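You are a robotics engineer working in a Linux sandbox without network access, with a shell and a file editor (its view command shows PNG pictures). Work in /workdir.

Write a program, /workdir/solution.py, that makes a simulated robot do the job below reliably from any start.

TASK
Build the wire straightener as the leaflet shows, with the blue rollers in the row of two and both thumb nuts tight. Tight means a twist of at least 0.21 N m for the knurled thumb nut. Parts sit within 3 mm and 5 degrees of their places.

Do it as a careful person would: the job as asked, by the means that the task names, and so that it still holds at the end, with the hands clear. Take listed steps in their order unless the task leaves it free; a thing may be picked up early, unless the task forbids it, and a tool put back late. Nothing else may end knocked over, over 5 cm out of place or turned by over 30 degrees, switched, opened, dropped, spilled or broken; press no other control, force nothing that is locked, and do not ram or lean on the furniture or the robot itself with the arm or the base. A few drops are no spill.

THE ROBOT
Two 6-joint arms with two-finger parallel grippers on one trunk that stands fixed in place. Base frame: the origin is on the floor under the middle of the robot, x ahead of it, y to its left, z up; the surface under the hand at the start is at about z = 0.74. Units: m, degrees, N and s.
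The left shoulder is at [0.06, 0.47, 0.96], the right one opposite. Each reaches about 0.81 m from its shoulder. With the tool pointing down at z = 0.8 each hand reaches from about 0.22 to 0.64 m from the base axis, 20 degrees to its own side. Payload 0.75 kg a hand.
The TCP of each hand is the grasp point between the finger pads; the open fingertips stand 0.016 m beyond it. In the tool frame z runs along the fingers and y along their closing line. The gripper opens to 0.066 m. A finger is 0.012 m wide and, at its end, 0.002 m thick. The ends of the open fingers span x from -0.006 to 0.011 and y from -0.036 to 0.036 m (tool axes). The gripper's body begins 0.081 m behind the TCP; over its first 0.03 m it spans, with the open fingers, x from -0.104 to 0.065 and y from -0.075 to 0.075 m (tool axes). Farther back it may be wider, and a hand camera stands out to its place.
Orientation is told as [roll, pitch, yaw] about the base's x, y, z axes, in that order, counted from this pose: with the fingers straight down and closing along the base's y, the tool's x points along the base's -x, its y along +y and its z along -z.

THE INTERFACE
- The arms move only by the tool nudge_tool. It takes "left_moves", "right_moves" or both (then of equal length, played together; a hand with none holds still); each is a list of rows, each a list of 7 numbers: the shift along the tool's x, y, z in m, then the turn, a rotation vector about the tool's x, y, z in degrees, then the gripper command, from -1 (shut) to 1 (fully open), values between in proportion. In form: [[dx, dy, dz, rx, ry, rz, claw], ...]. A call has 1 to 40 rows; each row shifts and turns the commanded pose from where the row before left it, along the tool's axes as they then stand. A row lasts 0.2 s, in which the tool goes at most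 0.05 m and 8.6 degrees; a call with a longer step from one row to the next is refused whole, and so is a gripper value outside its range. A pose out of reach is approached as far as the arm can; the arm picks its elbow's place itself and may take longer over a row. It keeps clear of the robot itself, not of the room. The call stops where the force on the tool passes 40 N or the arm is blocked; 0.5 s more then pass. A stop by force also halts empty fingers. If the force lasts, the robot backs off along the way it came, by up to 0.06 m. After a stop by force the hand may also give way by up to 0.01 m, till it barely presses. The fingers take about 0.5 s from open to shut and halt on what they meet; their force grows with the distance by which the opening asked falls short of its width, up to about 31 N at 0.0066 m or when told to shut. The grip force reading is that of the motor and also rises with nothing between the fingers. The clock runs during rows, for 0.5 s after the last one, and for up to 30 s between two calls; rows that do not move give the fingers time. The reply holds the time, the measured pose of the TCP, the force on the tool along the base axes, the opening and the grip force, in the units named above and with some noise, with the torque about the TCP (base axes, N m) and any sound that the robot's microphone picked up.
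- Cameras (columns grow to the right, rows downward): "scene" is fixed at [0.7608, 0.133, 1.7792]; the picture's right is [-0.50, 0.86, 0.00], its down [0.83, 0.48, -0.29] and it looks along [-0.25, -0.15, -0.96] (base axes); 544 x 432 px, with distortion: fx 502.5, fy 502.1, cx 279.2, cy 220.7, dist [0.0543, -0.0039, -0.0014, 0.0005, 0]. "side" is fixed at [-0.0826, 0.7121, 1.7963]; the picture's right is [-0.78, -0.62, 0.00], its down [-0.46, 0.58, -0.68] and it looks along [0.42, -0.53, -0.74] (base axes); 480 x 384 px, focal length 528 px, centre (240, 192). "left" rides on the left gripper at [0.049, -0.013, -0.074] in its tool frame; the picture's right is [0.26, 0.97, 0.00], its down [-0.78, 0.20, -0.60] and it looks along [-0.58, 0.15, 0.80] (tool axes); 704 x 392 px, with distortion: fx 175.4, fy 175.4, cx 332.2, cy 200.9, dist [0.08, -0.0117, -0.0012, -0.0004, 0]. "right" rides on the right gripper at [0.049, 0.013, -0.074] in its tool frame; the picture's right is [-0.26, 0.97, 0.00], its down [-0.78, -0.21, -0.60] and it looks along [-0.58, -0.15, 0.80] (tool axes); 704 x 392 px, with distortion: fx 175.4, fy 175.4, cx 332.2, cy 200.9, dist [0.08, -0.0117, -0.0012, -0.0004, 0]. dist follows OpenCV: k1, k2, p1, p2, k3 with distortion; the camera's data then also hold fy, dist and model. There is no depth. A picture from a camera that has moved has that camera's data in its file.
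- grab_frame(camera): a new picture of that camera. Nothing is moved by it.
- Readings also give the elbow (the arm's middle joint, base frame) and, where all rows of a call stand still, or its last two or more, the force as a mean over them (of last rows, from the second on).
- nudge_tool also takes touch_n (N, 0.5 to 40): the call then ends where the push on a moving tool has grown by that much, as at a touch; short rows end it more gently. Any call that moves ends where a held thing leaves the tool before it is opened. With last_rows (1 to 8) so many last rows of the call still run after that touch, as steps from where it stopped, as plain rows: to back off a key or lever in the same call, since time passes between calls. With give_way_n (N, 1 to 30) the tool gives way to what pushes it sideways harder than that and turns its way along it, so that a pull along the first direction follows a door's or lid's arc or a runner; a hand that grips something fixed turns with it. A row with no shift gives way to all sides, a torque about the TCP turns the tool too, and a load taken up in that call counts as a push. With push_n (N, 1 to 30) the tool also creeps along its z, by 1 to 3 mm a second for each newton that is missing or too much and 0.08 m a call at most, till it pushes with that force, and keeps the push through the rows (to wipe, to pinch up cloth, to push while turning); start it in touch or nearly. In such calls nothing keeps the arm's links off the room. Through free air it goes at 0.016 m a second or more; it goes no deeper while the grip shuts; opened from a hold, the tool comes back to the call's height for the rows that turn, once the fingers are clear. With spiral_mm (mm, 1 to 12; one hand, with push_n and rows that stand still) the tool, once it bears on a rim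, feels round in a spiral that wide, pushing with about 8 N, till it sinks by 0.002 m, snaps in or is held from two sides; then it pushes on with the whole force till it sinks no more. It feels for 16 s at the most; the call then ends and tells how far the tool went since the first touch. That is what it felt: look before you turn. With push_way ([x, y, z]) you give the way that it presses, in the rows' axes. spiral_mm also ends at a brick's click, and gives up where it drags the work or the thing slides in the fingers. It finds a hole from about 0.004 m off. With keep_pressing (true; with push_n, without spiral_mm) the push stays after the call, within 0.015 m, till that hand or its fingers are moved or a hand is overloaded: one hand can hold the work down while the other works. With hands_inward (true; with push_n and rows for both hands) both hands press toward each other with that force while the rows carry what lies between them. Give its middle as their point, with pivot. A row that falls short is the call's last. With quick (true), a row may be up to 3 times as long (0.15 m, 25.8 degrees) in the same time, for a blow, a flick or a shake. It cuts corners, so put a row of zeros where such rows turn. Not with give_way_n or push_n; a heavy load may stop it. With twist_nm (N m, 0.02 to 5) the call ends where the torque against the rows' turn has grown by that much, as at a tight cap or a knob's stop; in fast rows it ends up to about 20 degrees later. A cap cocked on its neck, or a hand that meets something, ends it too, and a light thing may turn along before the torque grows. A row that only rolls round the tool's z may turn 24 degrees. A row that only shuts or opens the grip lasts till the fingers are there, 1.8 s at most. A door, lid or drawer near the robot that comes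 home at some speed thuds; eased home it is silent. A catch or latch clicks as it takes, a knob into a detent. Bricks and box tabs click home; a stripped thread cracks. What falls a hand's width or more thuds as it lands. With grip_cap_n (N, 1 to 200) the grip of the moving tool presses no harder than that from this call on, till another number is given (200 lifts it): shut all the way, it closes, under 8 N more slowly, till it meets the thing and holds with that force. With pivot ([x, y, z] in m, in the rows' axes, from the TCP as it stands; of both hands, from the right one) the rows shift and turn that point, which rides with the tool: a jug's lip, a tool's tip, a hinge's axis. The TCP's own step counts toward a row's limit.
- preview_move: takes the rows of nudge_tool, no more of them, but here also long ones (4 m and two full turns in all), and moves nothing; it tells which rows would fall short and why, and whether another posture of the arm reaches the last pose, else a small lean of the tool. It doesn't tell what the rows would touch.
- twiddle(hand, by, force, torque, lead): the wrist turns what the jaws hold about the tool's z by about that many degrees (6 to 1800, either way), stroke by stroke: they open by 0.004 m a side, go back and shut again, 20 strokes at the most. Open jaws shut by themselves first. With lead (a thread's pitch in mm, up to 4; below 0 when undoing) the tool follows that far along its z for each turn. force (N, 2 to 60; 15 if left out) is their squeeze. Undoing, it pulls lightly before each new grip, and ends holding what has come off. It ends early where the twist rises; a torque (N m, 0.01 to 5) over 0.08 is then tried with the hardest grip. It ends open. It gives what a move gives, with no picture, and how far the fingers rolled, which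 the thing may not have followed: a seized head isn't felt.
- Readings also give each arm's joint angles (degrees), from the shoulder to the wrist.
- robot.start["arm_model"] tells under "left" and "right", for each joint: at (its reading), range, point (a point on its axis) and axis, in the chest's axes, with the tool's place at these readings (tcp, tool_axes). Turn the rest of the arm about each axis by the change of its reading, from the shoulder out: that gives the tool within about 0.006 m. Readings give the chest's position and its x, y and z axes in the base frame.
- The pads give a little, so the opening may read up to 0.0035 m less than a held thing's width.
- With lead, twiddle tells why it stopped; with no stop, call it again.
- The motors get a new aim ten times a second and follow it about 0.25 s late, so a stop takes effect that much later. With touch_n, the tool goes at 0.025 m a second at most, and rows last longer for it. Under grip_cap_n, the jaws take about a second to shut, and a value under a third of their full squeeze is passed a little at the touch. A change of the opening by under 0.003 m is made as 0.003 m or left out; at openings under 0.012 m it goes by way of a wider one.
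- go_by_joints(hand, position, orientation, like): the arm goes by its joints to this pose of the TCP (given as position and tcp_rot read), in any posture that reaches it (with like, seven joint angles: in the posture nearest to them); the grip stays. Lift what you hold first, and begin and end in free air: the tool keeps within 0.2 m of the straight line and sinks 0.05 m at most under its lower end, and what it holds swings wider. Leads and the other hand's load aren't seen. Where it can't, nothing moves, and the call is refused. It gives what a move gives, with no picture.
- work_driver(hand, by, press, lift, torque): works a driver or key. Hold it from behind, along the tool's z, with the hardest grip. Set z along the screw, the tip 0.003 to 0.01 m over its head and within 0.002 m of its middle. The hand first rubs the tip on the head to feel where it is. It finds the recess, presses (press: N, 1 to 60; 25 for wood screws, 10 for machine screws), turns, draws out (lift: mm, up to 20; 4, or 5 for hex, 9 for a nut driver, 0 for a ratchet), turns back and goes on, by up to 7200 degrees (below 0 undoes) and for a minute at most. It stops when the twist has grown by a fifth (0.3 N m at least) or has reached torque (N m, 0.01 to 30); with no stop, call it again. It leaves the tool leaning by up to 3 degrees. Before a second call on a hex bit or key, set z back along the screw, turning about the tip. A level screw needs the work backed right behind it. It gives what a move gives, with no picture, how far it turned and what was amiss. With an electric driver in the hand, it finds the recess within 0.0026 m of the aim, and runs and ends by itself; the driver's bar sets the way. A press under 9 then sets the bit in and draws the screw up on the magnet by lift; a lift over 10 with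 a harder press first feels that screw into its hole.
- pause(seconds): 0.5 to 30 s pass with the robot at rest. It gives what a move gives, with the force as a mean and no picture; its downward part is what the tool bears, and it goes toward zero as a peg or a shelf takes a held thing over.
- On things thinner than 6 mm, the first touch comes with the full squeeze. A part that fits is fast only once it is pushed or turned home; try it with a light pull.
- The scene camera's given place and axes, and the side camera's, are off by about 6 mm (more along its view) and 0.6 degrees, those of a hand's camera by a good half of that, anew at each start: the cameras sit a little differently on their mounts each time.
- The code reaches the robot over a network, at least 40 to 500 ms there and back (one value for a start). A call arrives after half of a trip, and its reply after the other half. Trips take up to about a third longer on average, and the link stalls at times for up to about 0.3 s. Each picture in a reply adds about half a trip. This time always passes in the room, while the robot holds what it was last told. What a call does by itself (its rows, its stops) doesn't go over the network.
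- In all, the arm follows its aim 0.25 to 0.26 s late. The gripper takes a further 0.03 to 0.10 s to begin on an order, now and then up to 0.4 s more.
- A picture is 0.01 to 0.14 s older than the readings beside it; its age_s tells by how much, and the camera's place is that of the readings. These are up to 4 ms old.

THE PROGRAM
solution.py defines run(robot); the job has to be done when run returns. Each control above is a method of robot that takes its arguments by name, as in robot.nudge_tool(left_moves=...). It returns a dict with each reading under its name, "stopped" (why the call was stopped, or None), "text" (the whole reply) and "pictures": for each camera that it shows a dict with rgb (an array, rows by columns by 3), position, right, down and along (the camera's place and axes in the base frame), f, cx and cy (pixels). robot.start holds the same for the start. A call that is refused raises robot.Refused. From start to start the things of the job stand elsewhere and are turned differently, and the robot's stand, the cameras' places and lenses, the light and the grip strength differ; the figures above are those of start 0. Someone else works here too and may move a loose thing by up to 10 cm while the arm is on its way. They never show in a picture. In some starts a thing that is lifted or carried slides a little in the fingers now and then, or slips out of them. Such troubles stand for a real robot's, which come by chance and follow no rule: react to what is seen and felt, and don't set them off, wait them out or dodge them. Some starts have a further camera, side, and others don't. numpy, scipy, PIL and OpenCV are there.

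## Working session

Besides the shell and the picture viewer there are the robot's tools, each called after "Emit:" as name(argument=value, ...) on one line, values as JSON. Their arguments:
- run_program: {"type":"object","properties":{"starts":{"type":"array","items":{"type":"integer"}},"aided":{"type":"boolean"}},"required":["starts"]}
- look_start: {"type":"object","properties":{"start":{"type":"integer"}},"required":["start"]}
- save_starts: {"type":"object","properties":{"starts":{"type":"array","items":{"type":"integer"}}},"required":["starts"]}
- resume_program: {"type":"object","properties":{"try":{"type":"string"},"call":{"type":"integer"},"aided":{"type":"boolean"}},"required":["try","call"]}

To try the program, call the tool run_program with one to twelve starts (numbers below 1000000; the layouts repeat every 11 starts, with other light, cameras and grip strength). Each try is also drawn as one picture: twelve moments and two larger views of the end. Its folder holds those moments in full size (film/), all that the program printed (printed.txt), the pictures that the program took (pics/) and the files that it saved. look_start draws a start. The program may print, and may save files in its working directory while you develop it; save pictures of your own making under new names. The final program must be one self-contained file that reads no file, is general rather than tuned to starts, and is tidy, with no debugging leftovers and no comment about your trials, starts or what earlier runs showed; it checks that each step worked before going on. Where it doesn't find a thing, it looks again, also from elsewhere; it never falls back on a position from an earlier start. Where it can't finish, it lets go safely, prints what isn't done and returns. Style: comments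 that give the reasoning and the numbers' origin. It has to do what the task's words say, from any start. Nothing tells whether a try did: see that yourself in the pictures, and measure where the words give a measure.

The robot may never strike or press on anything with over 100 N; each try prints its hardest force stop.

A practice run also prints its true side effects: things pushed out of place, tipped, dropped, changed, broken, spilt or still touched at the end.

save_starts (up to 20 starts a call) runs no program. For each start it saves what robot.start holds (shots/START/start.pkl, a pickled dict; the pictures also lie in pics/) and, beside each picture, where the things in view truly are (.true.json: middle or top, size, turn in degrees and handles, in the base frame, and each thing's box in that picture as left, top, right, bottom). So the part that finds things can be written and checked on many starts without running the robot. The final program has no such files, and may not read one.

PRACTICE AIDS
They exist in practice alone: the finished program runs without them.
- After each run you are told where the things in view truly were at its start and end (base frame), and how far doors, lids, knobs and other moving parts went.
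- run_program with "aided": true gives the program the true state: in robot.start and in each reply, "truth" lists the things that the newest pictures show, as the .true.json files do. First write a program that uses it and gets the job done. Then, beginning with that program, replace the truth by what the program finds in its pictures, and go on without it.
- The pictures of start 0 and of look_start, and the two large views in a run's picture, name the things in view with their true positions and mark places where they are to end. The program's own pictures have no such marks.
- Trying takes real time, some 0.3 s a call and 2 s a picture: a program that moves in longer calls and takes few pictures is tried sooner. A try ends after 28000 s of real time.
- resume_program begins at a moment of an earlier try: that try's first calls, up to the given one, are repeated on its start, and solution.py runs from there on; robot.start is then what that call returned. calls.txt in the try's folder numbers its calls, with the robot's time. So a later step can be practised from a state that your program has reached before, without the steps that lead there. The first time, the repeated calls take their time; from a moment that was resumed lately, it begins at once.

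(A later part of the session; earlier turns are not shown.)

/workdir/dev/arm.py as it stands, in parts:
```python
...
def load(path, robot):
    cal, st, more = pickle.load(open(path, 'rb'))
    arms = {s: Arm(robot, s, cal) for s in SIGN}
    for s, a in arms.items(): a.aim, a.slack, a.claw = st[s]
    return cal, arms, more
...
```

```bash
cd /workdir/dev; cat src/a_geometry.py src/b_shapes.py
```

```text
import copy
from functools import cached_property

import cv2
import numpy as np
from scipy.spatial.transform import Rotation

cv2.setNumThreads(1)
EX, EY, EZ = np.eye(3)
rad, deg, norm = np.radians, np.degrees, np.linalg.norm


# ============================================================================ geometry

def rx(a):
    c, s = np.cos(a), np.sin(a)
    return np.array([[1, 0, 0], [0, c, -s], [0, s, c]])


def ry(a):
    c, s = np.cos(a), np.sin(a)
    return np.array([[c, 0, s], [0, 1, 0], [-s, 0, c]])


def rz(a):
    c, s = np.cos(a), np.sin(a)
    return np.array([[c, -s, 0], [s, c, 0], [0, 0, 1]])


def turn(vector):
    return cv2.Rodrigues(np.asarray(vector, float))[0]


def turn_of(R):
    return Rotation.from_matrix(R).as_rotvec()


def unit(v):
    return v / (norm(v, axis=-1, keepdims=True) + 1e-12)


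def angle_between(a, b):
    return np.arccos(np.clip(a @ b, -1, 1))


def turn_onto(a, b):
    """The shortest turn that takes the direction a to the direction b."""
    return turn(unit(np.cross(a, b)) * angle_between(a, b))


def wrap(a):
    return (a + np.pi) % (2 * np.pi) - np.pi


def heading(a):
    """Level unit vector(s) at the azimuth a."""
    return np.stack([np.cos(a), np.sin(a), np.zeros_like(a)], -1)


def azimuth(v):
    return np.arctan2(v[1], v[0])


def ramp(x, zero, one):
    """0 at `zero`, 1 at `one`, and clipped to -1 ... 1."""
    return np.clip((x - zero) / (one - zero), -1, 1)


def lattice(*axes):
    return np.stack(np.meshgrid(*axes, indexing='ij'), -1)


# ============================================================================ the things

class Shape:
    """A solid of upright cylinders (x, y, foot, top, radius) and boxes (half x, half y, foot, top).

    `holes` (x, y, foot, top, radius) only add their rims to the edges that a camera may see.
    """

    def __init__(self, rounds=(), boxes=(), holes=(), step=0.002, top_only=False):
        self.rounds, self.boxes, self.holes, self.step = rounds, boxes, holes, step
        rows = []                   # point, tangent, and the side from which it shows (0: any)
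        for x, y, foot, top, r in rounds:
            rows += self.rim(x, y, foot, r, 0) + self.rim(x, y, top, r, 0)
        for a, b, foot, top in boxes:
            for z in (top,) if top_only else (foot, top):
                for s in (-1, 1):
                    rows += self.stroke([-a, s * b, z], [a, s * b, z]) + self.stroke([s * a, -b, z], [s * a, b, z])
        self.skin = np.array([row[:3] for row in rows])
        for x, y, foot, top, r in holes:
            rows += self.rim(x, y, foot, r, -1) + self.rim(x, y, top, r, 1)
        self.fixed = np.array(rows)
        self.radius = norm(self.skin, axis=1).max()

    def rim(self, x, y, z, r, side):
        count = max(12, int(2 * np.pi * r / self.step))
        return [np.r_[e * r + [x, y, z], -e[1], e[0], 0, side] for e in heading(np.arange(count) * 2 * np.pi / count)]

    def stroke(self, a, b):
        way = np.subtract(b, a)
        count = max(1, round(norm(way) / self.step))
        return [np.r_[a + way * (k + 0.5) / count, unit(way), 0] for k in range(count)]

    def edges(self, eye):
        """Points and tangents of the edges and outlines that show from `eye` (own frame)."""
        rows = [self.fixed[self.fixed[:, 6] * (eye[2] - self.fixed[:, 2]) >= 0, :6]]
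        for x, y, foot, top, r in self.rounds:
            away = np.hypot(eye[0] - x, eye[1] - y)
            if away > 1.2 * r:
                count = max(1, round((top - foot) / self.step))
                limbs = np.zeros((2, count, 6))
                sides = np.arctan2(eye[1] - y, eye[0] - x) + np.arccos(r / away) * np.array([[-1], [1]])
                limbs[..., :3] = heading(sides) * r + [x, y, 0]
                limbs[..., 2], limbs[..., 5] = foot + (top - foot) * (np.arange(count) + 0.5) / count, 1
                rows.append(limbs.reshape(-1, 6))
        rows = np.concatenate(rows)
        rows = rows[self.depth(eye, rows[:, :3] - eye, shrink=0.0002) > 1]
        return rows[:, :3], rows[:, 3:]

    def depth(self, eye, rays, shrink=0.0):
        """How many ray lengths from `eye` each ray enters the solid; inf for a miss."""
        rays = np.where(abs(rays) < 1e-9, 1e-9, rays)
        nearest = np.full(rays.shape[:-1], np.inf)

        def slab(k, low, high):
            a, b = (low + shrink - eye[k]) / rays[..., k], (high - shrink - eye[k]) / rays[..., k]
            return np.minimum(a, b), np.maximum(a, b)

        spans = [(slab(0, -a, a), slab(1, -b, b), slab(2, foot, top)) for a, b, foot, top in self.boxes]
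        flat = rays[..., 0] ** 2 + rays[..., 1] ** 2
        for x, y, foot, top, r in self.rounds:
            middle = ((x - eye[0]) * rays[..., 0] + (y - eye[1]) * rays[..., 1]) / flat
            square = middle ** 2 - ((x - eye[0]) ** 2 + (y - eye[1]) ** 2 - (r - shrink) ** 2) / flat
            half = np.sqrt(np.maximum(square, 0))
            spans.append(((middle - half, middle + half), slab(2, foot, top)))
        for span in spans:
            enter, leave = np.maximum.reduce([s[0] for s in span]), np.minimum.reduce([s[1] for s in span])
            nearest = np.where((enter < leave) & (enter > 0), np.minimum(nearest, enter), nearest)
        return nearest

    def distance(self, X):
        """Distance of the points X (own frame) from the solid, below 0 inside."""
        nearest = np.inf
        outside = [[np.hypot(X[..., 0] - x, X[..., 1] - y) - r, abs(X[..., 2] - (foot + top) / 2) - (top - foot) / 2]
                   for x, y, foot, top, r in self.rounds]
        outside += [[abs(X[..., 0]) - a, abs(X[..., 1]) - b, abs(X[..., 2] - (foot + top) / 2) - (top - foot) / 2]
                    for a, b, foot, top in self.boxes]
        for by in map(np.array, outside):
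            nearest = np.minimum(nearest, np.sqrt((np.maximum(by, 0) ** 2).sum(0)) + np.minimum(by.max(0), 0))
        return nearest


def turned(steps, bore=None):
    """A lathe part about its middle, from (length, diameter) steps in mm, foot first."""
    heights = np.cumsum([0] + [length for length, _ in steps]) / 1000
    heights -= heights[-1] / 2
    rounds = [(0, 0, heights[k], heights[k + 1], d / 2000) for k, (_, d) in enumerate(steps)]
    return Shape(rounds, holes=[(0, 0, heights[0], heights[-1], bore / 2000)] if bore else [])


# All sizes were measured in the hand cameras' pictures and between the fingers.
TABLE = 0.740
DECK = 0.758                        # the top of the two trays, and of the base
HOLES = np.array([(-.056, .015, 0), (0, .015, 0), (.056, .015, 0), (-.028, -.015, 0), (.028, -.015, 0)])
POSTS = np.array([(-.094, 0, 0), (.094, 0, 0)])
SHOULDER_OF_POST, TOP_OF_POST = 0.024, 0.0415
ROLLER = turned([(4, 36), (8, 31), (4, 36)], bore=17)
SHAPES = {
    'axle': turned([(12, 10), (4, 18), (20, 12), (9, 8)]),
    'bush': turned([(3, 22), (17, 16)], bore=13),
    'white': ROLLER,
    'blue': ROLLER,
    'nut': turned([(10, 28)], bore=8),
    'plate': Shape(boxes=[(.108, .026, -.003, .003)], step=0.003,
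                   holes=[(x, y, -.003, .003, .0045) for x, y, _ in np.r_[HOLES, POSTS]]),
    'base': Shape([(x, y, *size) for x, y, _ in POSTS
                   for size in ((0, SHOULDER_OF_POST, .0075), (SHOULDER_OF_POST, TOP_OF_POST, .004))],
                  [(.108, .038, TABLE - DECK, 0)], [(x, y, TABLE - DECK, 0, .0054) for x, y, _ in HOLES],
                  step=0.003, top_only=True),
    'tray': Shape(boxes=[(.1, .13, TABLE - DECK, 0)], step=0.006),
    'leaflet': Shape(boxes=[(.002, .21, 0, .3)], step=0.02),
}


class Thing:
    """A shape at a place."""

    def __init__(self, kind, p, R=np.eye(3), shape=None):
        self.kind, self.p, self.R, self.shape = kind, np.array(p, float), R, shape or SHAPES[kind]

    def at(self, p, R):
        return Thing(self.kind, p, R, self.shape)

    def nudged(self, x):
        """Shifted by x[:3] and turned about its origin by x[3:], both along the base axes."""
        return self.at(self.p + x[:3], turn(x[3:]) @ self.R)

    def own(self, X):
        return (X - self.p) @ self.R

    def world(self, X):
        return X @ self.R.T + self.p

    def distance(self, X):
        return self.shape.distance(self.own(X))

    def depth(self, eye, rays):
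        return self.shape.depth(self.own(eye), rays @ self.R)

    def resting_on(self, level):
        return self.at(self.p + EZ * (level - self.world(self.shape.skin)[:, 2].min()), self.R)

    @property
    def tilt(self):
        return angle_between(self.R[:, 2], EZ)
```

```bash
cd /workdir/dev; cat src/c_kinematics.py
```

```text
# ============================================================================ the arms' geometry

# From robot.start["arm_model"]: waist, shoulder, elbow, forearm roll, wrist pitch, wrist roll.
SIGN = {'left': -1, 'right': 1}
SHOULDER = {side: np.array([0.06, -0.47 * s, 0.96]) for side, s in SIGN.items()}
UPPER_ARM, FOREARM, HAND = np.array([0.05955, 0, 0.3]), 0.3, 0.1998
TOOL_DOWN = np.diag([-1.0, 1.0, -1.0])
# The hand cameras' given places and axes in the tool frame.
MOUNT = {'left': (np.array([.04859, -.01267, -.07382]), turn(rad([-31.18, -23.91, 72.37]))),
         'right': (np.array([.04839, .01263, -.07328]), turn(rad([-25.72, -33.26, 100.74])))}


def chain(side, q):
    """The tool's place and axes at the joint angles q, and each joint's point and axis."""
    s, shoulder = SIGN[side], SHOULDER[side]
    R1 = rz(s * q[0])
    R2 = R1 @ ry(q[1])
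    R3 = R2 @ ry(q[2])
    R4 = R3 @ rz(s * q[3])
    R5 = R4 @ ry(q[4])
    R6 = R5 @ rz(s * q[5])
    elbow = shoulder + R2 @ UPPER_ARM
    wrist = elbow + R3[:, 2] * FOREARM
    points = np.array([shoulder, shoulder, elbow, elbow, wrist, wrist])
    axes = np.array([EZ * s, R1[:, 1], R2[:, 1], R3[:, 2] * s, R4[:, 1], R5[:, 2] * s])
    return wrist + R6[:, 2] * HAND, R6, points, axes


def joints_for(side, p, R):
    """Joint angles for a tool pose, with the elbow up and the wrist bent down."""
    s, w = SIGN[side], p - R[:, 2] * HAND - SHOULDER[side]
    upper, crook = norm(UPPER_ARM), np.arctan2(UPPER_ARM[0], UPPER_ARM[2])
    bend = np.arccos(np.clip((w @ w - upper ** 2 - FOREARM ** 2) / (2 * upper * FOREARM), -1, 1))
    lift = np.arctan2(norm(w[:2]), w[2]) - np.arctan2(FOREARM * np.sin(bend), upper + FOREARM * np.cos(bend))
    M = (rz(azimuth(w)) @ ry(lift + bend)).T @ R
    return np.array([s * azimuth(w), lift - crook, bend + crook, s * azimuth(M[:, 2]),
                     np.arccos(np.clip(M[2, 2], -1, 1)), s * np.arctan2(M[2, 1], -M[2, 0])])


def read_joints(reply, side):
    """Joint angles from the pose readings, which are finer than the joint readings."""
    R = Rotation.from_euler('xyz', reply[side + '_tcp_rot'], degrees=True).as_matrix() @ TOOL_DOWN
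    return joints_for(side, np.array(reply[side + '_position'], float), R)


def leeway(q):
    """By how many degrees q keeps off a stretched elbow, a straight wrist and the joints' ends."""
    q = deg(q)
    return min(q[2] - 30, 150 - q[2], q[4] - 14, 118 - q[4], 150 - abs(q[3]), 165 - abs(q[5]), 68 - q[1])


def tool_axes(way, lean, roll=0.0):
    """Fingers down, leaning by `lean` toward the azimuth `way`; unrolled, the camera trails."""
    return rz(way) @ ry(-lean) @ TOOL_DOWN @ rz(roll)


def bearing(side, p):
    return azimuth(p - SHOULDER[side])


def finger(gap, side):
    """Corners of a finger's cross sections in the tool frame, from the tip back to its carriage."""
    sections = [(.017, -.002, .008, 0, .002), (-.004, -.006, .0135, .001, .008), (-.03, -.011, .021, .003, .016),
                (-.055, -.015, .031, .005, .03), (-.078, -.015, .026, .007, .035)]
    return np.array([[(x, side * (gap / 2 + y), z) for x in (low, high) for y in (inner, outer)]
                     for z, low, high, inner, outer in sections])


def gravity_torques(side, q):
    """Rough torques of the links' weight about the joints (N m), to scale their sag."""
    _, R, points, axes = chain(side, q)
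    masses = [(1, points[1:3].mean(0), .8), (2, points[3:5].mean(0), .7), (5, points[4] + R @ [-.01, 0, .09], .8)]
    torques = np.zeros(6)
    for last, centre, mass in masses:
        lever = centre - points[:last + 1]
        torques[:last + 1] += 9.8 * mass * (lever[:, 0] * axes[:last + 1, 1] - lever[:, 1] * axes[:last + 1, 0])
    return torques


class Calibration:
    """A Kalman filter for where the hands truly are, with the straightener's base as its target.

    Per arm: 6 joint zeros, 4 sags, the root's pose, the camera's pose on the hand, 6 joint gains.
    The last three numbers are the base's x, y and yaw.
    """
    ARM = np.r_[.01, .012, .012, .04, .04, .04, .0015, .003, .01, .01, [.005] * 3, .008, .008, .002,
                [.003] * 3, [.005] * 3, [.004] * 6]

    def __init__(self):
        self.P = np.diag(np.r_[self.ARM, self.ARM, .02, .02, .1] ** 2)
        self.x = np.zeros(len(self.P))

    def part(self, side):
        first = len(self.ARM) * (side == 'right')
        return slice(first, first + len(self.ARM))

    def tool(self, side, q, about=None):
        """The true tool pose at the readings q; with `about`, also how the state moves the camera,
        as a shift of that point and a turn."""
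        y = self.x[self.part(side)]
        load, swing = gravity_torques(side, q), q - [.7, .7, 1.2, 0, 1, 0]
        true = q + y[:6] + y[22:] * swing
        true[1:5] += y[6:10] * load[1:5]
        p, R, points, axes = chain(side, true)
        root = turn(y[13:16])
        p, R = root @ (p - SHOULDER[side]) + SHOULDER[side] + y[10:13], root @ R
        if about is None:
            return p, R

        def turns(points, axes):
            return np.c_[np.cross(axes, about - points), axes].T

        joints, J = turns(points, axes), np.zeros((6, len(self.x)))
        J[:, self.part(side)] = np.c_[joints, (joints * load)[:, 1:5], np.eye(6)[:, :3], turns(SHOULDER[side], np.eye(3)),
                                      np.r_[R, np.zeros((3, 3))], turns(p + R @ MOUNT[side][0], R.T), joints * swing]
        return J

    def camera(self, side, q):
        y, (p, R) = self.x[self.part(side)], self.tool(side, q)
        return p + R @ (MOUNT[side][0] + y[16:19]), R @ turn(y[19:22]) @ MOUNT[side][1]

    def joints(self, side, p, R):
        """The readings at which the tool truly stands at p, R."""
        q = joints_for(side, p, R)
        for _ in range(3):
            (true_p, true_R), (read_p, read_R) = self.tool(side, q), chain(side, q)[:2]
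            q = joints_for(side, read_p + p - true_p, R @ true_R.T @ read_R)
        return q

    def update(self, J, prior, x, posterior):
        """Take in a fit x of J @ state that began with the covariance `prior`."""
        K = self.P @ J.T @ np.linalg.inv(prior)
        self.x += K @ x
        self.P -= K @ (prior - posterior) @ K.T
        self.P = (self.P + self.P.T) / 2

    @property
    def base(self):
        return Thing('base', [*self.x[-3:-1], DECK], rz(self.x[-1]))

    def set_base(self, base, shift, twist):
        self.x[-3:] = *base.p[:2], azimuth(base.R[:, 0])
        self.P[-3:], self.P[:, -3:] = 0, 0
        self.P[-3:, -3:] = np.diag([shift ** 2, shift ** 2, twist ** 2])
```

```bash
cd /workdir/dev; cat src/d_vision.py; cat s1.py
```

```text
# ============================================================================ pictures

def sample(image, u, outside=0.0):
    """The image's values at the pixels u (any shape, last axis column and row)."""
    flat = np.asarray(u, np.float32).reshape(-1, u.shape[-2], 2)
    got = cv2.remap(image, flat, None, cv2.INTER_LINEAR, borderValue=(outside,) * 4)
    return got.reshape(u.shape[:-1] + image.shape[2:])


def blur(image, sigma):
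    return cv2.GaussianBlur(image, (0, 0), sigma)


COLOURED = ('axle', 'bush', 'white', 'blue', 'nut', 'plate')


class View:
    """A picture with its camera. For a hand camera, `place` puts it where the calibration has it."""

    def __init__(self, picture, side=None, gap=None):
        U, _, V = np.linalg.svd(np.array([picture[k] for k in ('right', 'down', 'along')], float).T)
        self.rgb, self.p, self.R = np.asarray(picture['rgb']), np.array(picture['position'], float), U @ V
        self.f = np.array([picture['f'], picture.get('fy', picture['f'])], float)
        self.c = np.array([picture['cx'], picture['cy']], float)
        self.lens = np.array(picture.get('dist', np.zeros(5)), float)
        self.side, self.gap, self.cached = side, gap, (None, None)
        if side:
            self.rgb = self.rgb[:290]               # below that there are only the fingers
            R = self.R @ MOUNT[side][1].T
            self.q = joints_for(side, self.p - R @ MOUNT[side][0], R)

    def place(self, cal):
        self.tool = cal.tool(self.side, self.q)
        self.p, self.R = cal.camera(self.side, self.q)
        return self

    def distort(self, a, b):
        k1, k2, p1, p2, k3 = self.lens
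        r = np.minimum(a * a + b * b, 5.5)          # the lens model folds back beyond the picture's corners
        gain = 1 + r * (k1 + r * (k2 + r * k3)) + 2 * p1 * b + 2 * p2 * a
        return np.stack([a * gain + p2 * r, b * gain + p1 * r], -1)

    def pixel(self, X):
        x = (X - self.p) @ self.R
        ahead = np.maximum(x[..., 2], 1e-3)
        return self.distort(x[..., 0] / ahead, x[..., 1] / ahead) * self.f + self.c

    def moves(self, X, origin):
        """The pixels of X, and how they move with a shift of X and a turn about `origin`."""
        u = self.pixel(X)
        shift = (self.pixel(X[:, None] + 1e-5 * np.eye(3)) - u[:, None]).transpose(0, 2, 1) / 1e-5
        return u, np.concatenate([shift, np.cross((X - origin)[:, None], shift)], 2)

    @cached_property
    def log(self):
        """Logarithmic brightness, in which an edge in shadow is as strong as one in the light."""
        return np.log(blur(self.rgb.astype(np.float32), 0.7) + 16)

    @cached_property
    def free(self):
        """1 where the fingers don't hide the scene."""
        mask = np.ones(self.rgb.shape[:2], np.uint8)
        for side in (-1, 1) if self.side else ():
            corners = finger(self.gap, side)
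            for k in range(len(corners) - 1):
                u = self.pixel(corners[k:k + 2].reshape(-1, 3) @ self.tool[1].T + self.tool[0])
                cv2.fillConvexPoly(mask, cv2.convexHull(u.clip(-5000, 5000).astype(np.int32)), 0)
        return cv2.erode(mask, np.ones((5, 5), np.uint8), borderValue=0)

    def tint(self):
        """Log red and log blue over green, and log brightness, balanced on the green mat.

        Whatever the light, grey lies 0.19 and 0.15 above the mat in the first two.
        """
        red, blue, light = self.log[..., 0] - self.log[..., 1], self.log[..., 2] - self.log[..., 1], self.log.mean(2)
        mat = (red + blue < -0.2) & (red < -0.03) & (blue < 0) & (light > 4.2)
        if mat.sum() < 500:
            return red - 0.03, blue + 0.05, light - 4.8
        return red - np.median(red[mat]) - 0.18, blue - np.median(blue[mat]) - 0.14, light - np.median(light[mat])

    @cached_property
    def grain(self):
        """The edges' directions as doubled angles, of length 1 wherever an edge stands out of the noise."""
        gx, gy = cv2.Sobel(self.log, -1, 1, 0, scale=1 / 8), cv2.Sobel(self.log, -1, 0, 1, scale=1 / 8)
        xx, yy, xy = (gx * gx).sum(2), (gy * gy).sum(2), (gx * gy).sum(2)
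        return np.dstack([xx - yy, 2 * xy]) * (self.free / (xx + yy + 0.04 ** 2))[..., None]

    def likeness(self, kind):
        """From -1 to 1: how much each pixel has the colour of that kind of thing."""
        red, blue, light = self.tint()
        grey = ramp(np.maximum(-red, -blue * 0.8), 0.10, 0.04)
        if kind == 'blue':
            like = ramp(blue - red, 0.25, 0.4)
        elif kind == 'plate':
            like = np.minimum(ramp(red, 0.45, 0.6), ramp(red + blue, 0.25, 0.4))
        elif kind == 'bush':
            like = np.minimum.reduce([ramp(red, 0.1, 0.2), ramp(red - blue, 0.25, 0.4), ramp(red + blue, 0.45, 0.3)])
        elif kind in ('nut', 'cloth'):
            like = np.minimum.reduce([ramp(red, -0.05, 0.0), ramp(-blue, 0.12, 0.22), ramp(red + blue, 0.05, -0.1)])
        elif kind == 'mat':
            like = np.minimum(ramp(-red, 0.08, 0.13), ramp(-blue, 0.03, 0.08))
        else:
            # Steel and white plastic: grey, and lighter than the mat or tray just around them.
            shine = self.log[..., 0] + self.log[..., 2] - self.log[..., 1]
            width = 41 if kind == 'axle' else 81
            around = cv2.morphologyEx(blur(shine, 1.5), cv2.MORPH_OPEN, np.ones((width, width), np.uint8))
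            like = np.minimum.reduce([grey, ramp(abs(red - blue), 0.25, 0.15), ramp(shine - around, 0.2, 0.4)])
        return like.astype(np.float32) * self.free

    def layers(self, kind, sigma):
        """Edge directions and colour likeness in one image, blurred for a search in coarse steps."""
        if self.cached[0] != (kind, sigma):
            colour = self.likeness(kind) if kind in COLOURED else np.zeros_like(self.grain[..., 0])
            self.cached = (kind, sigma), blur(np.dstack([self.grain * max(1.0, sigma / 1.5), colour]), sigma)
        return self.cached[1]


def visible_edges(thing, view, others=()):
    X, T = thing.shape.edges(thing.own(view.p))
    X, T = thing.world(X), T @ thing.R.T
    shown = sample(view.free, view.pixel(X)) > 0.5 if len(X) else np.zeros(0, bool)
    for other in others:
        shown &= other.depth(view.p, X - view.p) > 0.99
    return X[shown], T[shown]


def fit_edges(thing, views, prior, spans, others=(), start=np.zeros(6)):
    """Pull the thing's edges onto the nearest edges in the views, looking `spans` pixels to each side.

    `prior` is the covariance of its pose. Gives the shift and turn, their covariance, and the
    numbers of edge points that were met and that should show.
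    """
    x, weight = start.copy(), np.linalg.inv(prior)
    for span in spans:
        now, steps, rows = thing.nudged(x), np.arange(-span - 1, span + 1.01, 0.5), [np.zeros((0, 8))]
        for view in views:
            X, T = visible_edges(now, view, others)
            if len(X) == 0:
                continue
            u, J = view.moves(X, now.p)
            along = np.einsum('nij,nj->ni', J[..., :3], T)
            normal = unit(along[:, ::-1] * [1, -1])
            profile = sample(view.log, u[:, None] + steps[:, None] * normal[:, None])
            slope, t, i = norm(profile[:, 2:] - profile[:, :-2], axis=2), steps[1:-1], np.arange(len(u))
            before, here, after = slope[:, :-2], slope[:, 1:-1], slope[:, 2:]
            peaks = np.minimum(here, 0.25) * (here >= before) * (here >= after) * np.exp(-0.5 * (t[1:-1] / span) ** 2)
            k = peaks.argmax(1)
            a, b, c = before[i, k], here[i, k], after[i, k]
            offset = t[k + 1] + 0.25 * (a - c) / np.minimum(a - 2 * b + c, -1e-6)
            # An edge counts by its contrast, and only if it runs the way the model's does.
            grain = sample(view.grain, u + offset.clip(-span, span)[:, None] * normal)
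            fits = grain[:, 0] * (normal[:, 0] ** 2 - normal[:, 1] ** 2) + grain[:, 1] * 2 * normal.prod(1)
            trust = (peaks[i, k] > 0) * ramp(fits, 0.2, 0.7).clip(0)
            rows.append(np.c_[np.einsum('ni,nij->nj', normal, J), np.where(trust > 0, offset, 0), trust])
        rows = np.concatenate(rows)
        J, offset, trust, step = rows[:, :6], rows[:, 6], rows[:, 7], np.zeros(6)
        for scale in np.geomspace(span, max(span / 4, 0.6), 5):
            w = trust / 0.6 ** 2 / (1 + ((offset - J @ step) / scale) ** 2) ** 2
            H = J.T @ (J * w[:, None]) + weight
            step = np.linalg.solve(H, J.T @ (w * offset) - weight @ x)
        x += step
    return x, np.linalg.inv(H), (trust * (abs(offset - J @ step) < 1)).sum(), len(offset)


def template(thing, view, others=(), cells=15):
    """Pixels on the thing's edges and faces, how they move with it, and their weights for View.layers."""
    X, T = visible_edges(thing, view, others)
    across = np.linalg.svd((thing.p - view.p)[None])[2][1:]
    steps = np.linspace(-1, 1, cells) * thing.shape.radius
    rays = thing.p - view.p + lattice(steps, steps).reshape(-1, 2) @ across
    depth = thing.depth(view.p, rays)
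    for other in others:
        depth[other.depth(view.p, rays) < depth] = np.inf
    Y = view.p + rays[depth < np.inf] * depth[depth < np.inf, None]
    own = thing.own(Y)
    for x, y, _, _, r in thing.shape.holes:
        own[np.hypot(own[:, 0] - x, own[:, 1] - y) < r] = np.nan
    Y = Y[np.isfinite(own[:, 0])]
    u, J = view.moves(np.r_[X, Y], thing.p)
    a, b = unit(np.einsum('nij,nj->ni', J[:len(X), :, :3], T)).T
    weights = np.zeros((len(u), 3), np.float32)
    weights[:len(X), :2] = np.c_[b * b - a * a, -2 * a * b] * thing.shape.step / (8 * thing.shape.radius)
    weights[len(X):, 2] = 2 / cells ** 2
    return u, J, weights


def match(thing, views, moves, sigma, others=(), cells=15):
    """How well the views show the thing after each of the small `moves` (shift, turn)."""
    score = np.zeros(len(moves))
    for view in views:
        u, J, weights = template(thing, view, others, cells)
        if len(u):
            moved = (moves @ J.reshape(-1, 6).T).reshape(len(moves), -1, 2) + u
            score += sample(view.layers(thing.kind, sigma), moved).reshape(len(moves), -1) @ weights.ravel()
    return score / len(views)


def quality(thing, views, others=()):
    """The mean agreement of the edges and of the colour, each 1 at best."""
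    got, most = np.zeros(2), np.full(2, 1e-9)
    for view in views:
        u, _, weights = template(thing, view, others, 25)
        if len(u):
            seen = sample(view.layers(thing.kind, 0.6), u) * weights
            got += seen[:, :2].sum(), seen[:, 2].sum()
            most += norm(weights[:, :2], axis=1).sum(), weights[:, 2] @ sample(view.free, u)
    return got / most


def locate(thing, views, prior, others=()):
    """fit_edges from the best of many random moves, where `prior` is too wide for the edges alone."""
    draws = np.random.default_rng(0).multivariate_normal(np.zeros(6), prior, 1500)
    scatter = max(np.median(norm(view.moves(thing.world(thing.shape.skin[::7]), thing.p)[1] @ draws[:20].T, axis=1))
                  for view in views)
    starts, spans = [np.zeros(6)], [3, 2, 2]
    if scatter > 2:
        sigma = 1.5 if scatter < 8 else 3.0
        scores = np.concatenate([match(thing, views, part, sigma, others) for part in np.split(1.3 * draws, 3)])
        starts += list(1.3 * draws[np.argsort(-scores)[:2 if scatter < 8 else 6]])
        spans = [4, 3, 2, 2] if scatter < 8 else [8, 6, 4, 3, 2, 2]
    weight = np.linalg.inv(prior)
    fits = [fit_edges(thing, views, prior, spans, others, x) for x in starts]
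    return max(fits, key=lambda fit: fit[2] - fit[0] @ weight @ fit[0] / 2)


def spread(level, height, tilt, yaw):
    """A covariance of a pose from standard deviations in m and degrees."""
    return np.diag(np.r_[level, level, height, rad([tilt, tilt, yaw])] ** 2)


# ============================================================================ finding things

CELL = 0.003
TOP = lattice(np.arange(0.19, 0.85, CELL), np.arange(-0.66, 0.66, CELL), [0.0])[:, :, 0]     # the table in cells


def from_above(view, image, z):
    return sample(image, view.pixel(TOP + z * EZ))


def best_place(patches, yaws, allowed=True):
    """Where a pattern fits best. A patch is a map and its rectangles (x0, x1, y0, y1, weight)."""
    best = (-np.inf,)
    reach = np.arange(-75, 76) * CELL
    for yaw in rad(yaws):
        x, y = np.moveaxis(lattice(reach, reach) @ rz(yaw)[:2, :2], -1, 0)
        score = 0
        for image, *rectangles in patches:
            inside = [((x0 < x) & (x < x1) & (y0 < y) & (y < y1), w) for x0, x1, y0, y1, w in rectangles]
            kernel = sum(mask * w / mask.sum() for mask, w in inside)
            score = score + cv2.filter2D(image, -1, kernel.astype(np.float32), borderType=cv2.BORDER_CONSTANT)
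        score = np.where(allowed, score, -9)
        k = np.unravel_index(score.argmax(), score.shape)
        best = max(best, (score[k], yaw, k), key=lambda entry: entry[0])
    return best[0], TOP[best[2]], rz(best[1])


def framed(a, b, rim=0.015):
    """Rectangles that weigh the mean inside half sizes a, b against the mean of a rim around."""
    share = a * b / ((a + rim) * (b + rim) - a * b)
    return (-a, a, -b, b, 1 + share), (-a - rim, a + rim, -b - rim, b + rim, -1 - share)


def outline(view):
    """The large things in the scene camera's picture, as {name: (score, thing)}, good to about 15 mm."""
    found, mat, light = {}, view.likeness('mat'), view.tint()[2].astype(np.float32)

    # The leaflet leans back by 28 degrees; its lower edge is where paper meets mat.
    paper = from_above(view, np.minimum(-mat, ramp(light, 0.0, 0.2)), TABLE)
    score, p, R = best_place([(paper, (0, .012, -.21, .21, .5), (0, .05, -.19, .19, .5), (-.03, 0, -.23, .23, -.7),
                               (0, .012, -.24, -.21, -.15), (0, .012, .21, .24, -.15))], range(-30, 31, 2))
    leaflet = Thing('leaflet', p + TABLE * EZ, R @ ry(rad(28)))
    found['leaflet'] = score / 2, leaflet
    shown = (leaflet.depth(view.p, TOP + DECK * EZ - view.p) > 1).astype(np.float32)

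    def above(image, z):
        return from_above(view, image, z) * shown

    dark = above(np.minimum(-mat, ramp(light, 0.3, 0.1)), DECK)
    solid = above(-mat, DECK)
    for side, s in SIGN.items():
        score, p, R = best_place([(dark, (-.1, .1, -.13, .13, 1)), (solid, *framed(.1, .13))], range(-20, 21, 2),
                                 (-s * TOP[..., 1] > 0.1) & (TOP[..., 0] > 0.32))
        found[side] = score / 3, Thing('tray', p + DECK * EZ, R)

    brass = above(view.likeness('nut'), DECK + 0.02)
    score, p, R = best_place([(solid, *framed(.108, .038)), (brass, (-.103, -.085, -.009, .009, .4), (.085, .103, -.009, .009, .4))],
                             range(0, 180, 4))
    found['base'] = score / 2.8, Thing('base', p + DECK * EZ, R)

    score, p, R = best_place([(above(view.likeness('plate'), DECK + 0.015), *framed(.108, .026))], range(0, 180, 4))
    found['plate'] = score / 2, Thing('plate', p + (DECK + 0.012) * EZ, R)

    # The cloth: whatever is yellow over more than a nut's width, as a heap 5 cm high.
    yellow = blur(above(np.minimum(view.likeness('cloth'), ramp(-view.tint()[1], 0.35, 0.5)).astype(np.float32), DECK), 4) > 0
    heap = TOP[::5, ::5][cv2.morphologyEx(yellow.astype(np.uint8), cv2.MORPH_OPEN, np.ones((11, 11), np.uint8))[::5, ::5] > 0]
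    if len(heap):
        middle = heap.mean(0)
        found['cloth'] = 1, Thing('cloth', middle + TABLE * EZ,
                                  shape=Shape([(x, y, 0, .045, .012) for x, y, _ in heap - middle], step=0.02))
    return found


def seeds(kind, views):
    """Places where the views agree on that kind's colour, best first."""
    radius = SHAPES[kind].radius * (0.4 if kind == 'axle' else 0.8)
    disc = (norm(lattice(*[np.arange(-6, 7) * CELL] * 2), axis=2) < radius).astype(np.float32)
    votes = []
    for z in (TABLE + 0.008, DECK + 0.007):
        seen, like = 0.3, 0
        for view in views:
            u = view.pixel(TOP + z * EZ)
            near = (norm(TOP + z * EZ - view.p, axis=2) < 0.33) * sample(view.free, u)
            seen, like = seen + near, like + near * (1 + sample(view.layers(kind, 1.5)[..., 2], u)) / 2
        votes.append(cv2.filter2D(like / seen, -1, disc / disc.sum()))
    vote = np.maximum(*votes)
    peaks = (vote > 0.2) & (vote >= cv2.dilate(vote, np.ones((9, 9), np.uint8)))
    return TOP[peaks][np.argsort(-vote[peaks])]


def best_views(p, views, others=(), count=3):
    """The nearest views that show the surroundings of p."""
    X = p + lattice(*[[-0.012, 0.012]] * 2, [0.0]).reshape(-1, 3)

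    def worth(view):
        shown = sample(view.free, view.pixel(X)) > 0
        for other in others:
            shown &= other.depth(view.p, X - view.p) > 0.9
        return shown.mean() ** 2 / norm(view.p - p)

    return [view for view in sorted(views, key=worth, reverse=True)[:count] if worth(view) > 1.5]


# The tilts (degrees) at which a part rests on a flat top, and those at which it may lean on an edge.
RESTING = {'axle': (0, 99), 'bush': (0, 100, 180), 'white': (0, 90), 'blue': (0, 90), 'nut': (0, 90)}
LEANING = {'axle': (30, 55, 75, 120), 'bush': (30, 60, 130), 'white': (20, 42, 65), 'blue': (20, 42, 65), 'nut': (25, 55)}
SYMMETRIC = ('white', 'blue', 'nut')


def identify(kind, seed, views, levels, others=(), reach=0.012):
    """The pose of a part of that kind near `seed` that fits the views best, resting on one of the levels."""
    steps = np.linspace(-reach, reach, 11)
    moves = np.pad(lattice(steps, steps).reshape(-1, 2), ((0, 0), (0, 4)))
    fits = []
    for tilts in (RESTING[kind][:1], RESTING[kind][1:], LEANING[kind]):
        guesses = []
        for level in levels:
            for tilt in tilts:
                count = 1 if tilt % 180 == 0 else 10 if tilt == 90 else int(4 + 16 * np.sin(rad(tilt)))
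                for yaw in np.arange(count) * (np.pi if tilt == 90 else 2 * np.pi) / count:
                    part = Thing(kind, seed, rz(yaw) @ ry(rad(tilt))).resting_on(level)
                    scores = match(part, views, moves, 1.5, others)
                    guesses.append((scores.max(), part.nudged(moves[scores.argmax()])))
        for _, part in sorted(guesses, key=lambda guess: -guess[0])[:1 if tilts == (0,) else 3]:
            upright = np.sin(part.tilt) < 0.01
            prior = spread(0.003, 0.001, 0.5, 0.5) if upright else spread(0.004, 0.002, 8, 8)
            part = part.nudged(fit_edges(part, views, prior, [3, 3, 2, 2], others)[0])
            # A pose with fewer freedoms is the likelier one at an equal fit.
            bonus = 1.1 if upright else 1.05 if tilts is not LEANING[kind] else 1
            fits.append((bonus * match(part, views, np.zeros((1, 6)), 0.6, others, 25)[0], part))
        part = max(fits, key=lambda fit: fit[0])[1]
        edges, colour = quality(part, views, others)
        if edges > 0.6 and colour > 0.3:
            break
    if kind in SYMMETRIC and part.R[2, 2] < 0:
        part = part.at(part.p, part.R @ rx(np.pi))
    return part, edges, colour


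from util import *
ims=[]
for s in range(31):
    st=pickle.load(open(f'../shots/{s}/start.pkl','rb'));v=View(st['pictures']['scene']);t=time.time();F=outline(v)
    tr=[x for f in glob.glob(f'../shots/{s}/pics/*.true.json') for x in json.load(open(f)) if 'base' in x['name']][0]
    b=F['base'][1];print(s,' '.join(f'{k}:{F[k][0]:.2f}' for k in F),(b.p-tr['centre'])[:2]*1e3,'%.0f'%deg(wrap(2*(azimuth(b.R[:,0])-rad(tr['yaw'])))/2),'%.1fs'%(time.time()-t))
    if s in (2,4,6,8,9,14,23,27,30): ims.append(draw(v,[f[1] for f in F.values()],box=(0,0,544,432),s=1,gamma=1))
mont(ims,'../v/m.png',3)
```

```bash
cd /workdir/dev; cat arm.py mech.py m1.py m2.py; cat ../mont.py ../crop.py; ls ../shots/0 ../shots/0/pics; python3 -c "
import json;d=json.load(open('../shots/0/pics/000_scene.true.json'));print(type(d));print(json.dumps(d)[:2500])"
```

```text
from core import *
import pickle,time
np.set_printoptions(suppress=True,linewidth=200,precision=2)
LAG = rad([0, .15, 0, 0, 0, 0])
BAND = rad([.22, .62, .38, .05, .05, .1])
def tool_axes(azimuth, lean, roll=0.0):
    return rz(azimuth) @ ry(-lean) @ TOOL_DOWN @ rz(roll)
def bearing(side, p):
    return np.arctan2(p[1] - SHOULDER[side][1], p[0] - SHOULDER[side][0])
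def sound(q):
    return q[2] > rad(30) and rad(14) < q[4] < rad(120) and abs(q[3]) < rad(160) and abs(q[5]) < rad(165) and q[1] < rad(68)
LOG=[]
class Arm:
    def __init__(self, robot, side, cal):
        self.robot, self.side, self.cal = robot, side, cal
        self.take(robot.start)
        self.aim, self.slack, self.claw = self.q - LAG*0, np.zeros(6), self.gap / .033 - 1
    def take(self, reply):
        self.reply = reply
        self.q = joints_for(self.side, *read_pose(reply, self.side))
        self.gap = reply[self.side + '_finger_gap']
        self.force = np.array(reply[self.side + '_wrist_force'])
    def pose(self):
        return self.cal.tool(self.side, self.q)
    def play(self, path, free=.25, still=0, **options):
        rows, last, (p0, R0), slack = [], self.q, chain(self.side, self.aim)[:2], self.slack
        todo = list(path)
        for k, q in enumerate(path):
            ahead = path[min(k + 2, len(path) - 1)] - (path[k - 2] if k > 1 else self.q)
            slack = BAND * np.clip(ahead / rad(.1), -1, 1)
            aim = q - LAG + slack
            p, R = chain(self.side, aim)[:2]
            shift, twist = R0.T @ (p - p0), turn_of(R0.T @ R)
            n = int(max(norm(shift) / .049, norm(twist) / rad(8.5))) + 1
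            for i in range(n):
                rows.append(list(turn(twist * i / n).T @ shift / n) + list(deg(twist) / n) + [self.claw])
            p0, R0 = p, R
        rows += [[0] * 6 + [self.claw]] * still
        t=time.time()
        for k in range(0, len(rows), 40):
            self.take(self.robot.nudge_tool(**{self.side + '_moves': rows[k:k + 40]}, **options))
            if self.reply['stopped']: break
        LOG.append(dict(kind='play',side=self.side,start=last,goal=path[-1],aim=aim,slack=slack,q=self.q,n=len(rows),text=self.reply['text'],real=time.time()-t))
        self.aim, self.slack = aim, slack
        if self.reply['stopped'] or 'out of reach' in self.reply['text']:
            print('  !!', self.reply['stopped'], [l for l in self.reply['text'].split('\n') if 'reach' in l])
            self.aim, self.slack = self.q.copy(), np.zeros(6)
        elif free:
            self.aim = self.aim + free * (self.q - LAG + slack - self.aim)
    def fractions(self, n):
        t = np.arange(1, n + 2) / (n + 1)
        return np.r_[np.arange(1, n) / n, 1 - .3 / n, 1] if n > 2 else np.arange(1, n + 1) / n
    def swing(self, q, **k):
        poses = [chain(self.side, self.q + (q - self.q) * t)[:2] for t in np.linspace(0, 1, 9)]
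        n = int(8 * max(max(norm(a[0] - b[0]) / .042, norm(turn_of(a[1].T @ b[1])) / rad(7.5)) for a, b in zip(poses, poses[1:]))) + 1
        self.play([self.q + (q - self.q) * t for t in self.fractions(n)], **k)
    def line(self, p, R=None, step=.02, start=None, **k):
        p0, R0 = start or self.pose()
        R = R0 if R is None else R
        twist = turn_of(R @ R0.T)
        n = int(max(norm(p - p0) / step, norm(twist) / rad(6))) + 1
        self.play([self.cal.joints(self.side, p0 + (p - p0) * t, turn(twist * t) @ R0) for t in self.fractions(n)], **k)
    def settle(self, p, R, tol=.0004, tries=4, say=False):
        for _ in range(tries):
            e = self.pose()[0] - p
            if say: print('   settle', e * 1e3, deg(turn_of(self.pose()[1] @ R.T)))
            if norm(e * [1, 1, .5]) < tol: break
            self.line(p, R, step=.004)
        e = self.pose()[0] - p
        if say: print('   end   ', e * 1e3, deg(turn_of(self.pose()[1] @ R.T)))
    def grip(self, gap, rows=1, **k):
        self.claw = float(np.clip(gap / .033 - 1, -1, 1))
        self.take(self.robot.nudge_tool(**{self.side + '_moves': [[0] * 6 + [self.claw]] * rows}, **k))
    def look(self, tag=''):
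        r = self.robot.grab_frame(camera=self.side)
        LOG.append(dict(kind='pic',side=self.side,call=self.robot.n,gap=self.gap,tag=tag,truth=r.get('truth'),calx=self.cal.x.copy(),q=self.q))
        return self.cal.view(self.side, r['pictures'][self.side])
def truth(r,name): return [t for t in r['truth'] if name in t['name']]
def calib_poses(side, B, yaw, n, rng, mount):
    out=[]
    while len(out)<n*6:
        p=np.array([rng.uniform(.3,.55),-SIGN[side]*rng.uniform(-.05,.22),rng.uniform(.87,.95)])
        R=tool_axes(bearing(side,p)+rad(rng.uniform(-50,50)),rad(rng.uniform(-10,35)),rad(rng.uniform(-70,70)))@rx(rad(rng.uniform(-20,20)))
        q=joints_for(side,p,R)
        if not sound(q) or q[4]<rad(25) or norm(p-B)>.24: continue
        x=(B+np.outer([-.1,0,.1],heading(yaw))-p-R@mount[0])@R@mount[1]
        if (x[:,2]>0).all() and (abs(x[:,0]/x[:,2])<1.5).all() and (x[:,1]/x[:,2]>-1).all() and (x[:,1]/x[:,2]<-.33).all(): out.append(q)
    S=[out[0]]
    while len(S)<n: S.append(max(out,key=lambda q:min(norm(q-s) for s in S)))
    return sorted(S,key=lambda q:q[5])

class Counted:
    def __init__(s, robot): s.__dict__.update(robot=robot, n=0, start=robot.start, Refused=robot.Refused)
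    def __getattr__(s, name):
        def call(**k):
            s.n += 1
            return getattr(s.robot, name)(**k)
        return call
def save(name, robot, cal, arms, **more):
    print('checkpoint', name, robot.n)
    pickle.dump((cal, {s: (a.aim, a.slack, a.claw) for s, a in arms.items()}, more), open(name + '.pkl', 'wb'))
def load(path, robot):
    cal, st, more = pickle.load(open(path, 'rb'))
    arms = {s: Arm(robot, s, cal) for s in SIGN}
    for s, a in arms.items(): a.aim, a.slack, a.claw = st[s]
    return cal, arms, more
def park(a): a.swing(joints_for(a.side, np.array([.3, -.42 * SIGN[a.side], .98]), tool_axes(0, 0)))
def extra(r): return ' | '.join(l for l in r['text'].split('\n') if not l.startswith(('left_', 'right_', 'chest', 'time_s')) and 'joints allow' not in l)
from arm import *
PAD=np.array([.003,0,.012])
def over(a,P,R,h=.07):
    p=a.pose()[0]
    if p[2]<.85: a.line(np.r_[p[:2],.86],step=.03)
    G=P-R@PAD
    a.swing(a.cal.joints(a.side,np.r_[G[:2],max(.86,G[2]+h)],R))
    return G
def pick(a,P,lean,width,roll=0,tag=''):
    R=tool_axes(bearing(a.side,P),rad(lean),rad(roll))
    a.grip(min(.066,width+.016));G=over(a,P,R)
    a.line(G+[0,0,.03],R);a.settle(G+[0,0,.03],R,.001,2);a.look('before'+tag)
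    a.line(G,R,.01);a.settle(G,R,.0006,3)
    p0=a.pose();a.grip(0);p,R=a.pose();print('  picked gap',a.gap,'err',(p-G)*1e3,'moved',(p-p0[0])*1e3)
    held=(R.T@(P-p),R.T@EZ)
    a.line(p+[0,0,.06],R,.015);a.look('held'+tag)
    return held
def aimat(a,held,P,roll=0,az=None):
    lean=np.arccos(-held[1][2]);R=tool_axes(bearing(a.side,P) if az is None else az,lean,rad(roll))
    u=R@held[1];R=turn(np.cross(u,EZ))@R;u=R@held[1];R=turn(np.cross(u,EZ))@R
    return P-R@held[0],R
def where(a,held,P):
    p,R=a.pose();return (p+R@held[0]-P)*1e3
def insert(a,held,P,depth,off=(0,0),spiral=4,push=10,clear=.003,roll=0,az=None,plain=True,tag=''):
    G,R=aimat(a,held,P,roll,az);G=G+[*off,0]
    over(a,G+R@PAD,R);H=G+[0,0,depth+clear]
    a.line(H+[0,0,.01],R);a.line(H,R,.005);a.settle(H,R,.0005,4);print('  hover',where(a,held,P),a.force);a.look('hover'+tag)
    if plain:
        a.line(G,R,.004,free=0);print('  plain',where(a,held,P),a.force)
    else:
        a.line(G+[0,0,depth-.001],R,.004,free=0)
    if where(a,held,P)[2]>2.5:
        t=time.time();t0=a.reply['time_s']
        a.take(robot_call(a,[[0]*6+[a.claw]]*3,push_n=push,spiral_mm=spiral,push_way=list(a.pose()[1].T@-EZ)))
        print('  spiral',where(a,held,P),a.force,a.gap,'%.1f s %.1f real'%(a.reply['time_s']-t0,time.time()-t),extra(a.reply))
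        a.aim,a.slack=a.q.copy(),np.zeros(6)
    a.look('in'+tag)
def robot_call(a,rows,**k): return a.robot.nudge_tool(**{a.side+'_moves':rows},**k)
def release(a,width):
    p=a.pose()[0];a.grip(width+.008,2);print('  released moved',(a.pose()[0]-p)*1e3,extra(a.reply));a.line(a.pose()[0]+[0,0,.05],step=.015,free=1);a.look('done')
    B=a.cal.base()[0]
    print('  truth',[(t['name'][-4:],t['centre'],t.get('tilt')) for t in LOG[-1]['truth'] if norm(np.array(t['centre'][:2])-p[:2])<.025])
def hole(cal,k):
    B,Rb=cal.base();return B+Rb@[*HOLES[k],0]
from util import *
cal,V=old_views('010_start0','../runs/009_start0/dragged.pkl');cal,W=old_views('011_start0','../runs/009_start0/dragged.pkl');V+=W
N={v.name:v for v in V};print([(v.name,v.tag) for v in V[:20]])
P=np.diag([.002]*3+[.01]*3)**2;ims=[]
def one(kind,p,names,R=np.eye(3),P=P,size=45):
    t=Thing(kind,p,R);vs=[N[n] for n in names];x,C,hit,seen=fit_edges(t,vs,P,[4,3,2,2]);t=t.nudged(x);print(kind,t.p*1e3,deg(t.tilt),hit,seen)
    for v in vs: ims.append(label(draw(v,[t],s=4*45/size,size=size),v.name))
one('axle',(.576,.393,.7625),[V[0].name,V[1].name][:1]);one('axle',(.644,.267,.7625),[V[10].name])
one('bush',(.444,.262,.768),['226']);one('bush',(.415,.199,.75),['226'])
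one('white',(.532,-.225,.766),['350']);one('blue',(.45,-.191,.766),['465'],size=60)
one('axle',(.326,-.074,.7685),['393']);one('axle',(.301,-.041,.7685),['244'])
B=cal.base
for n in ('244','364'):
    x,C,hit,seen=fit_edges(B,[N[n]],P*.25,[3,2,2]);print(x*1e3,hit,seen);ims.append(draw(N[n],[B.nudged(x)],box=(220,30,400,210),s=2))
for n in ('244','364'): ims.append(cv2.resize((N[n].rgb[:,156:548,::-1]*(.5+.5*N[n].free[:,156:548,None])+60*(1-N[n].free[:,156:548,None])*[1,0,0]).astype(np.uint8),(360,360)))
mont(ims,'../v/m.png',4)
from util import *
cal,V=old_views('010_start0','../runs/009_start0/dragged.pkl');cal,W=old_views('011_start0','../runs/009_start0/dragged.pkl');V+=W
from collections import defaultdict
G=defaultdict(list)
for v in V: G[v.side,round(v.gap*500)].append(v)
print({k:len(g) for k,g in G.items()})
def finger2(gap,side):
    sections=[(.017,-.002,.008,.002),(-.004,-.006,.014,.008),(-.03,-.011,.022,.017),(-.055,-.015,.029,.03),(-.075,-.015,.029,.035)]
    return np.array([[(x, side * (gap / 2 + y), z) for x in (low, high) for y in (0, thick)] for z, low, high, thick in sections])
ims=[]
for k,g in sorted(G.items(),key=lambda kv:-len(kv[1])):
    if k not in (('left',5),('left',14),('right',26),('right',33)): continue
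    im=np.max([v.rgb for v in g],0)[...,::-1];im=(255*(im/255.)**.55).astype(np.uint8);im=cv2.resize(im,None,fx=2.4,fy=2.4)[330:].copy();v=g[0]
    for s in (-1,1):
        C=finger2(v.gap,s);U=(v.pixel(C@v.tool[1].T+v.tool[0])*2.4-[0,330]).astype(int)
        for c,col in enumerate([(255,0,0),(255,255,0),(0,0,255),(0,255,255)]):
            cv2.polylines(im,[U[:,c].copy()],False,col,1)
            for u in U[:,c]: cv2.circle(im,tuple(u),3,col,-1)
    ims.append(label(im,k))
mont(ims[:3],'../v/m.png',1)
import sys,cv2,numpy as np
def mont(files,out,cols=2,s=1.0):
    ims=[cv2.imread(f) if isinstance(f,str) else f for f in files]
    if s!=1: ims=[cv2.resize(i,None,fx=s,fy=s,interpolation=cv2.INTER_CUBIC if s>1 else cv2.INTER_AREA) for i in ims]
    h=max(i.shape[0] for i in ims);w=max(i.shape[1] for i in ims)
    rows=-(-len(ims)//cols)
    o=np.zeros((rows*h,cols*w,3),np.uint8)
    for k,i in enumerate(ims):
        o[k//cols*h:k//cols*h+i.shape[0],k%cols*w:k%cols*w+i.shape[1]]=i
        if isinstance(files[k],str): cv2.putText(o,files[k].split('/')[-1][:-4],(k%cols*w+3,k//cols*h+14),0,0.5,(0,255,255),1)
    cv2.imwrite(out,o)
if __name__=='__main__':
    mont(sys.argv[4:],sys.argv[1],int(sys.argv[2]),float(sys.argv[3]))
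import sys,cv2
from mont import mont
# crop.py dir cols scale x0 y0 x1 y1 names...
d,cols,s=sys.argv[1],int(sys.argv[2]),float(sys.argv[3]);x0,y0,x1,y1=map(int,sys.argv[4:8])
import glob
ims=[]
for n in sys.argv[8:]:
    f=sorted(glob.glob(f'runs/{d}/pics/{n}_*.png'))[0]
    im=cv2.resize(cv2.imread(f)[y0:y1,x0:x1],None,fx=s,fy=s,interpolation=cv2.INTER_CUBIC)
    im=(255*(im/255.)**.75).astype('uint8')
    cv2.putText(im,n,(3,14),0,.5,(0,255,255),1);ims.append(im)
mont(ims,'v/m.png',cols)
../shots/0:
pics
start.pkl

../shots/0/pics:
000_left.json
000_left.png
000_left.true.json
000_right.json
000_right.png
000_right.true.json
000_scene.json
000_scene.png
000_scene.true.json
000_side.json
000_side.png
000_side.true.json
<class 'dict'>
{"time_s": 0.0, "things": [{"name": "straightener base", "centre": [0.504, -0.013, 0.77], "size": [0.216, 0.076, 0.06], "yaw": -74.0, "tilt": 0, "foot_top_z": [0.74, 0.799], "box": [223, 201, 331, 260]}, {"name": "steel axle", "centre": [0.576, 0.393, 0.762], "size": [0.018, 0.018, 0.045], "yaw": -8.0, "tilt": 0, "foot_top_z": [0.74, 0.785], "box": [433, 357, 445, 367]}, {"name": "flanged bronze bush", "centre": [0.444, 0.262, 0.768], "size": [0.022, 0.022, 0.02], "yaw": 22.0, "tilt": 0, "foot_top_z": [0.758, 0.778], "box": [402, 264, 413, 276]}, {"name": "white guide roller", "centre": [0.532, -0.225, 0.766], "size": [0.036, 0.036, 0.016], "yaw": 158.0, "tilt": 0, "foot_top_z": [0.758, 0.774], "box": [176, 182, 194, 200]}, {"name": "steel axle", "centre": [0.644, 0.267, 0.762], "size": [0.018, 0.018, 0.045], "yaw": -125.0, "tilt": 0, "foot_top_z": [0.74, 0.785], "box": [360, 354, 370, 364]}, {"name": "flanged bronze bush", "centre": [0.438, 0.371, 0.768], "size": [0.022, 0.022, 0.02], "yaw": 150.0, "tilt": 0, "foot_top_z": [0.758, 0.778],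 "box": [452, 289, 465, 301]}, {"name": "white guide roller", "centre": [0.432, -0.269, 0.766], "size": [0.036, 0.036, 0.016], "yaw": -94.0, "tilt": 0, "foot_top_z": [0.758, 0.774], "box": [184, 136, 202, 153]}, {"name": "steel axle", "centre": [0.641, 0.198, 0.762], "size": [0.018, 0.018, 0.045], "yaw": 25.0, "tilt": 0, "foot_top_z": [0.74, 0.785], "box": [330, 334, 338, 343]}, {"name": "flanged bronze bush", "centre": [0.587, 0.187, 0.768], "size": [0.022, 0.022, 0.02], "yaw": 121.0, "tilt": 0, "foot_top_z": [0.758, 0.778], "box": [337, 307, 348, 317]}, {"name": "white guide roller", "centre": [0.532, -0.365, 0.766], "size": [0.036, 0.036, 0.016], "yaw": 53.0, "tilt": 0, "foot_top_z": [0.758, 0.774], "box": [121, 151, 140, 169]}, {"name": "steel axle", "centre": [0.643, 0.39, 0.762], "size": [0.018, 0.018, 0.045], "yaw": 133.0, "tilt": 0, "foot_top_z": [0.74, 0.785], "box": [416, 387, 428, 397]}, {"name": "flanged bronze bush", "centre": [0.558, 0.144, 0.768], "size": [0.022, 0.022, 0.02], "yaw": 68.0, "tilt": 0, "foot_top_z": [0.758, 0.778], "box": [325, 283, 336, 294]}, {"name": "blue guide roller", "centre": [0.496, -0.293, 0.766], "size": [0.036, 0.036, 0.016], "yaw": -153.0, "tilt": 0, "foot_top_z": [0.758, 0.774], "box": [159, 154, 177, 172]}, {"name": "steel axle", "centre": [0.673, 0.157, 0.748], "size": [0.018, 0.018, 0.045], "yaw": 78.0, "tilt": 99, "foot_top_z": [0.732, 0.763], "box": [301, 332, 315, 353]}, {
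```

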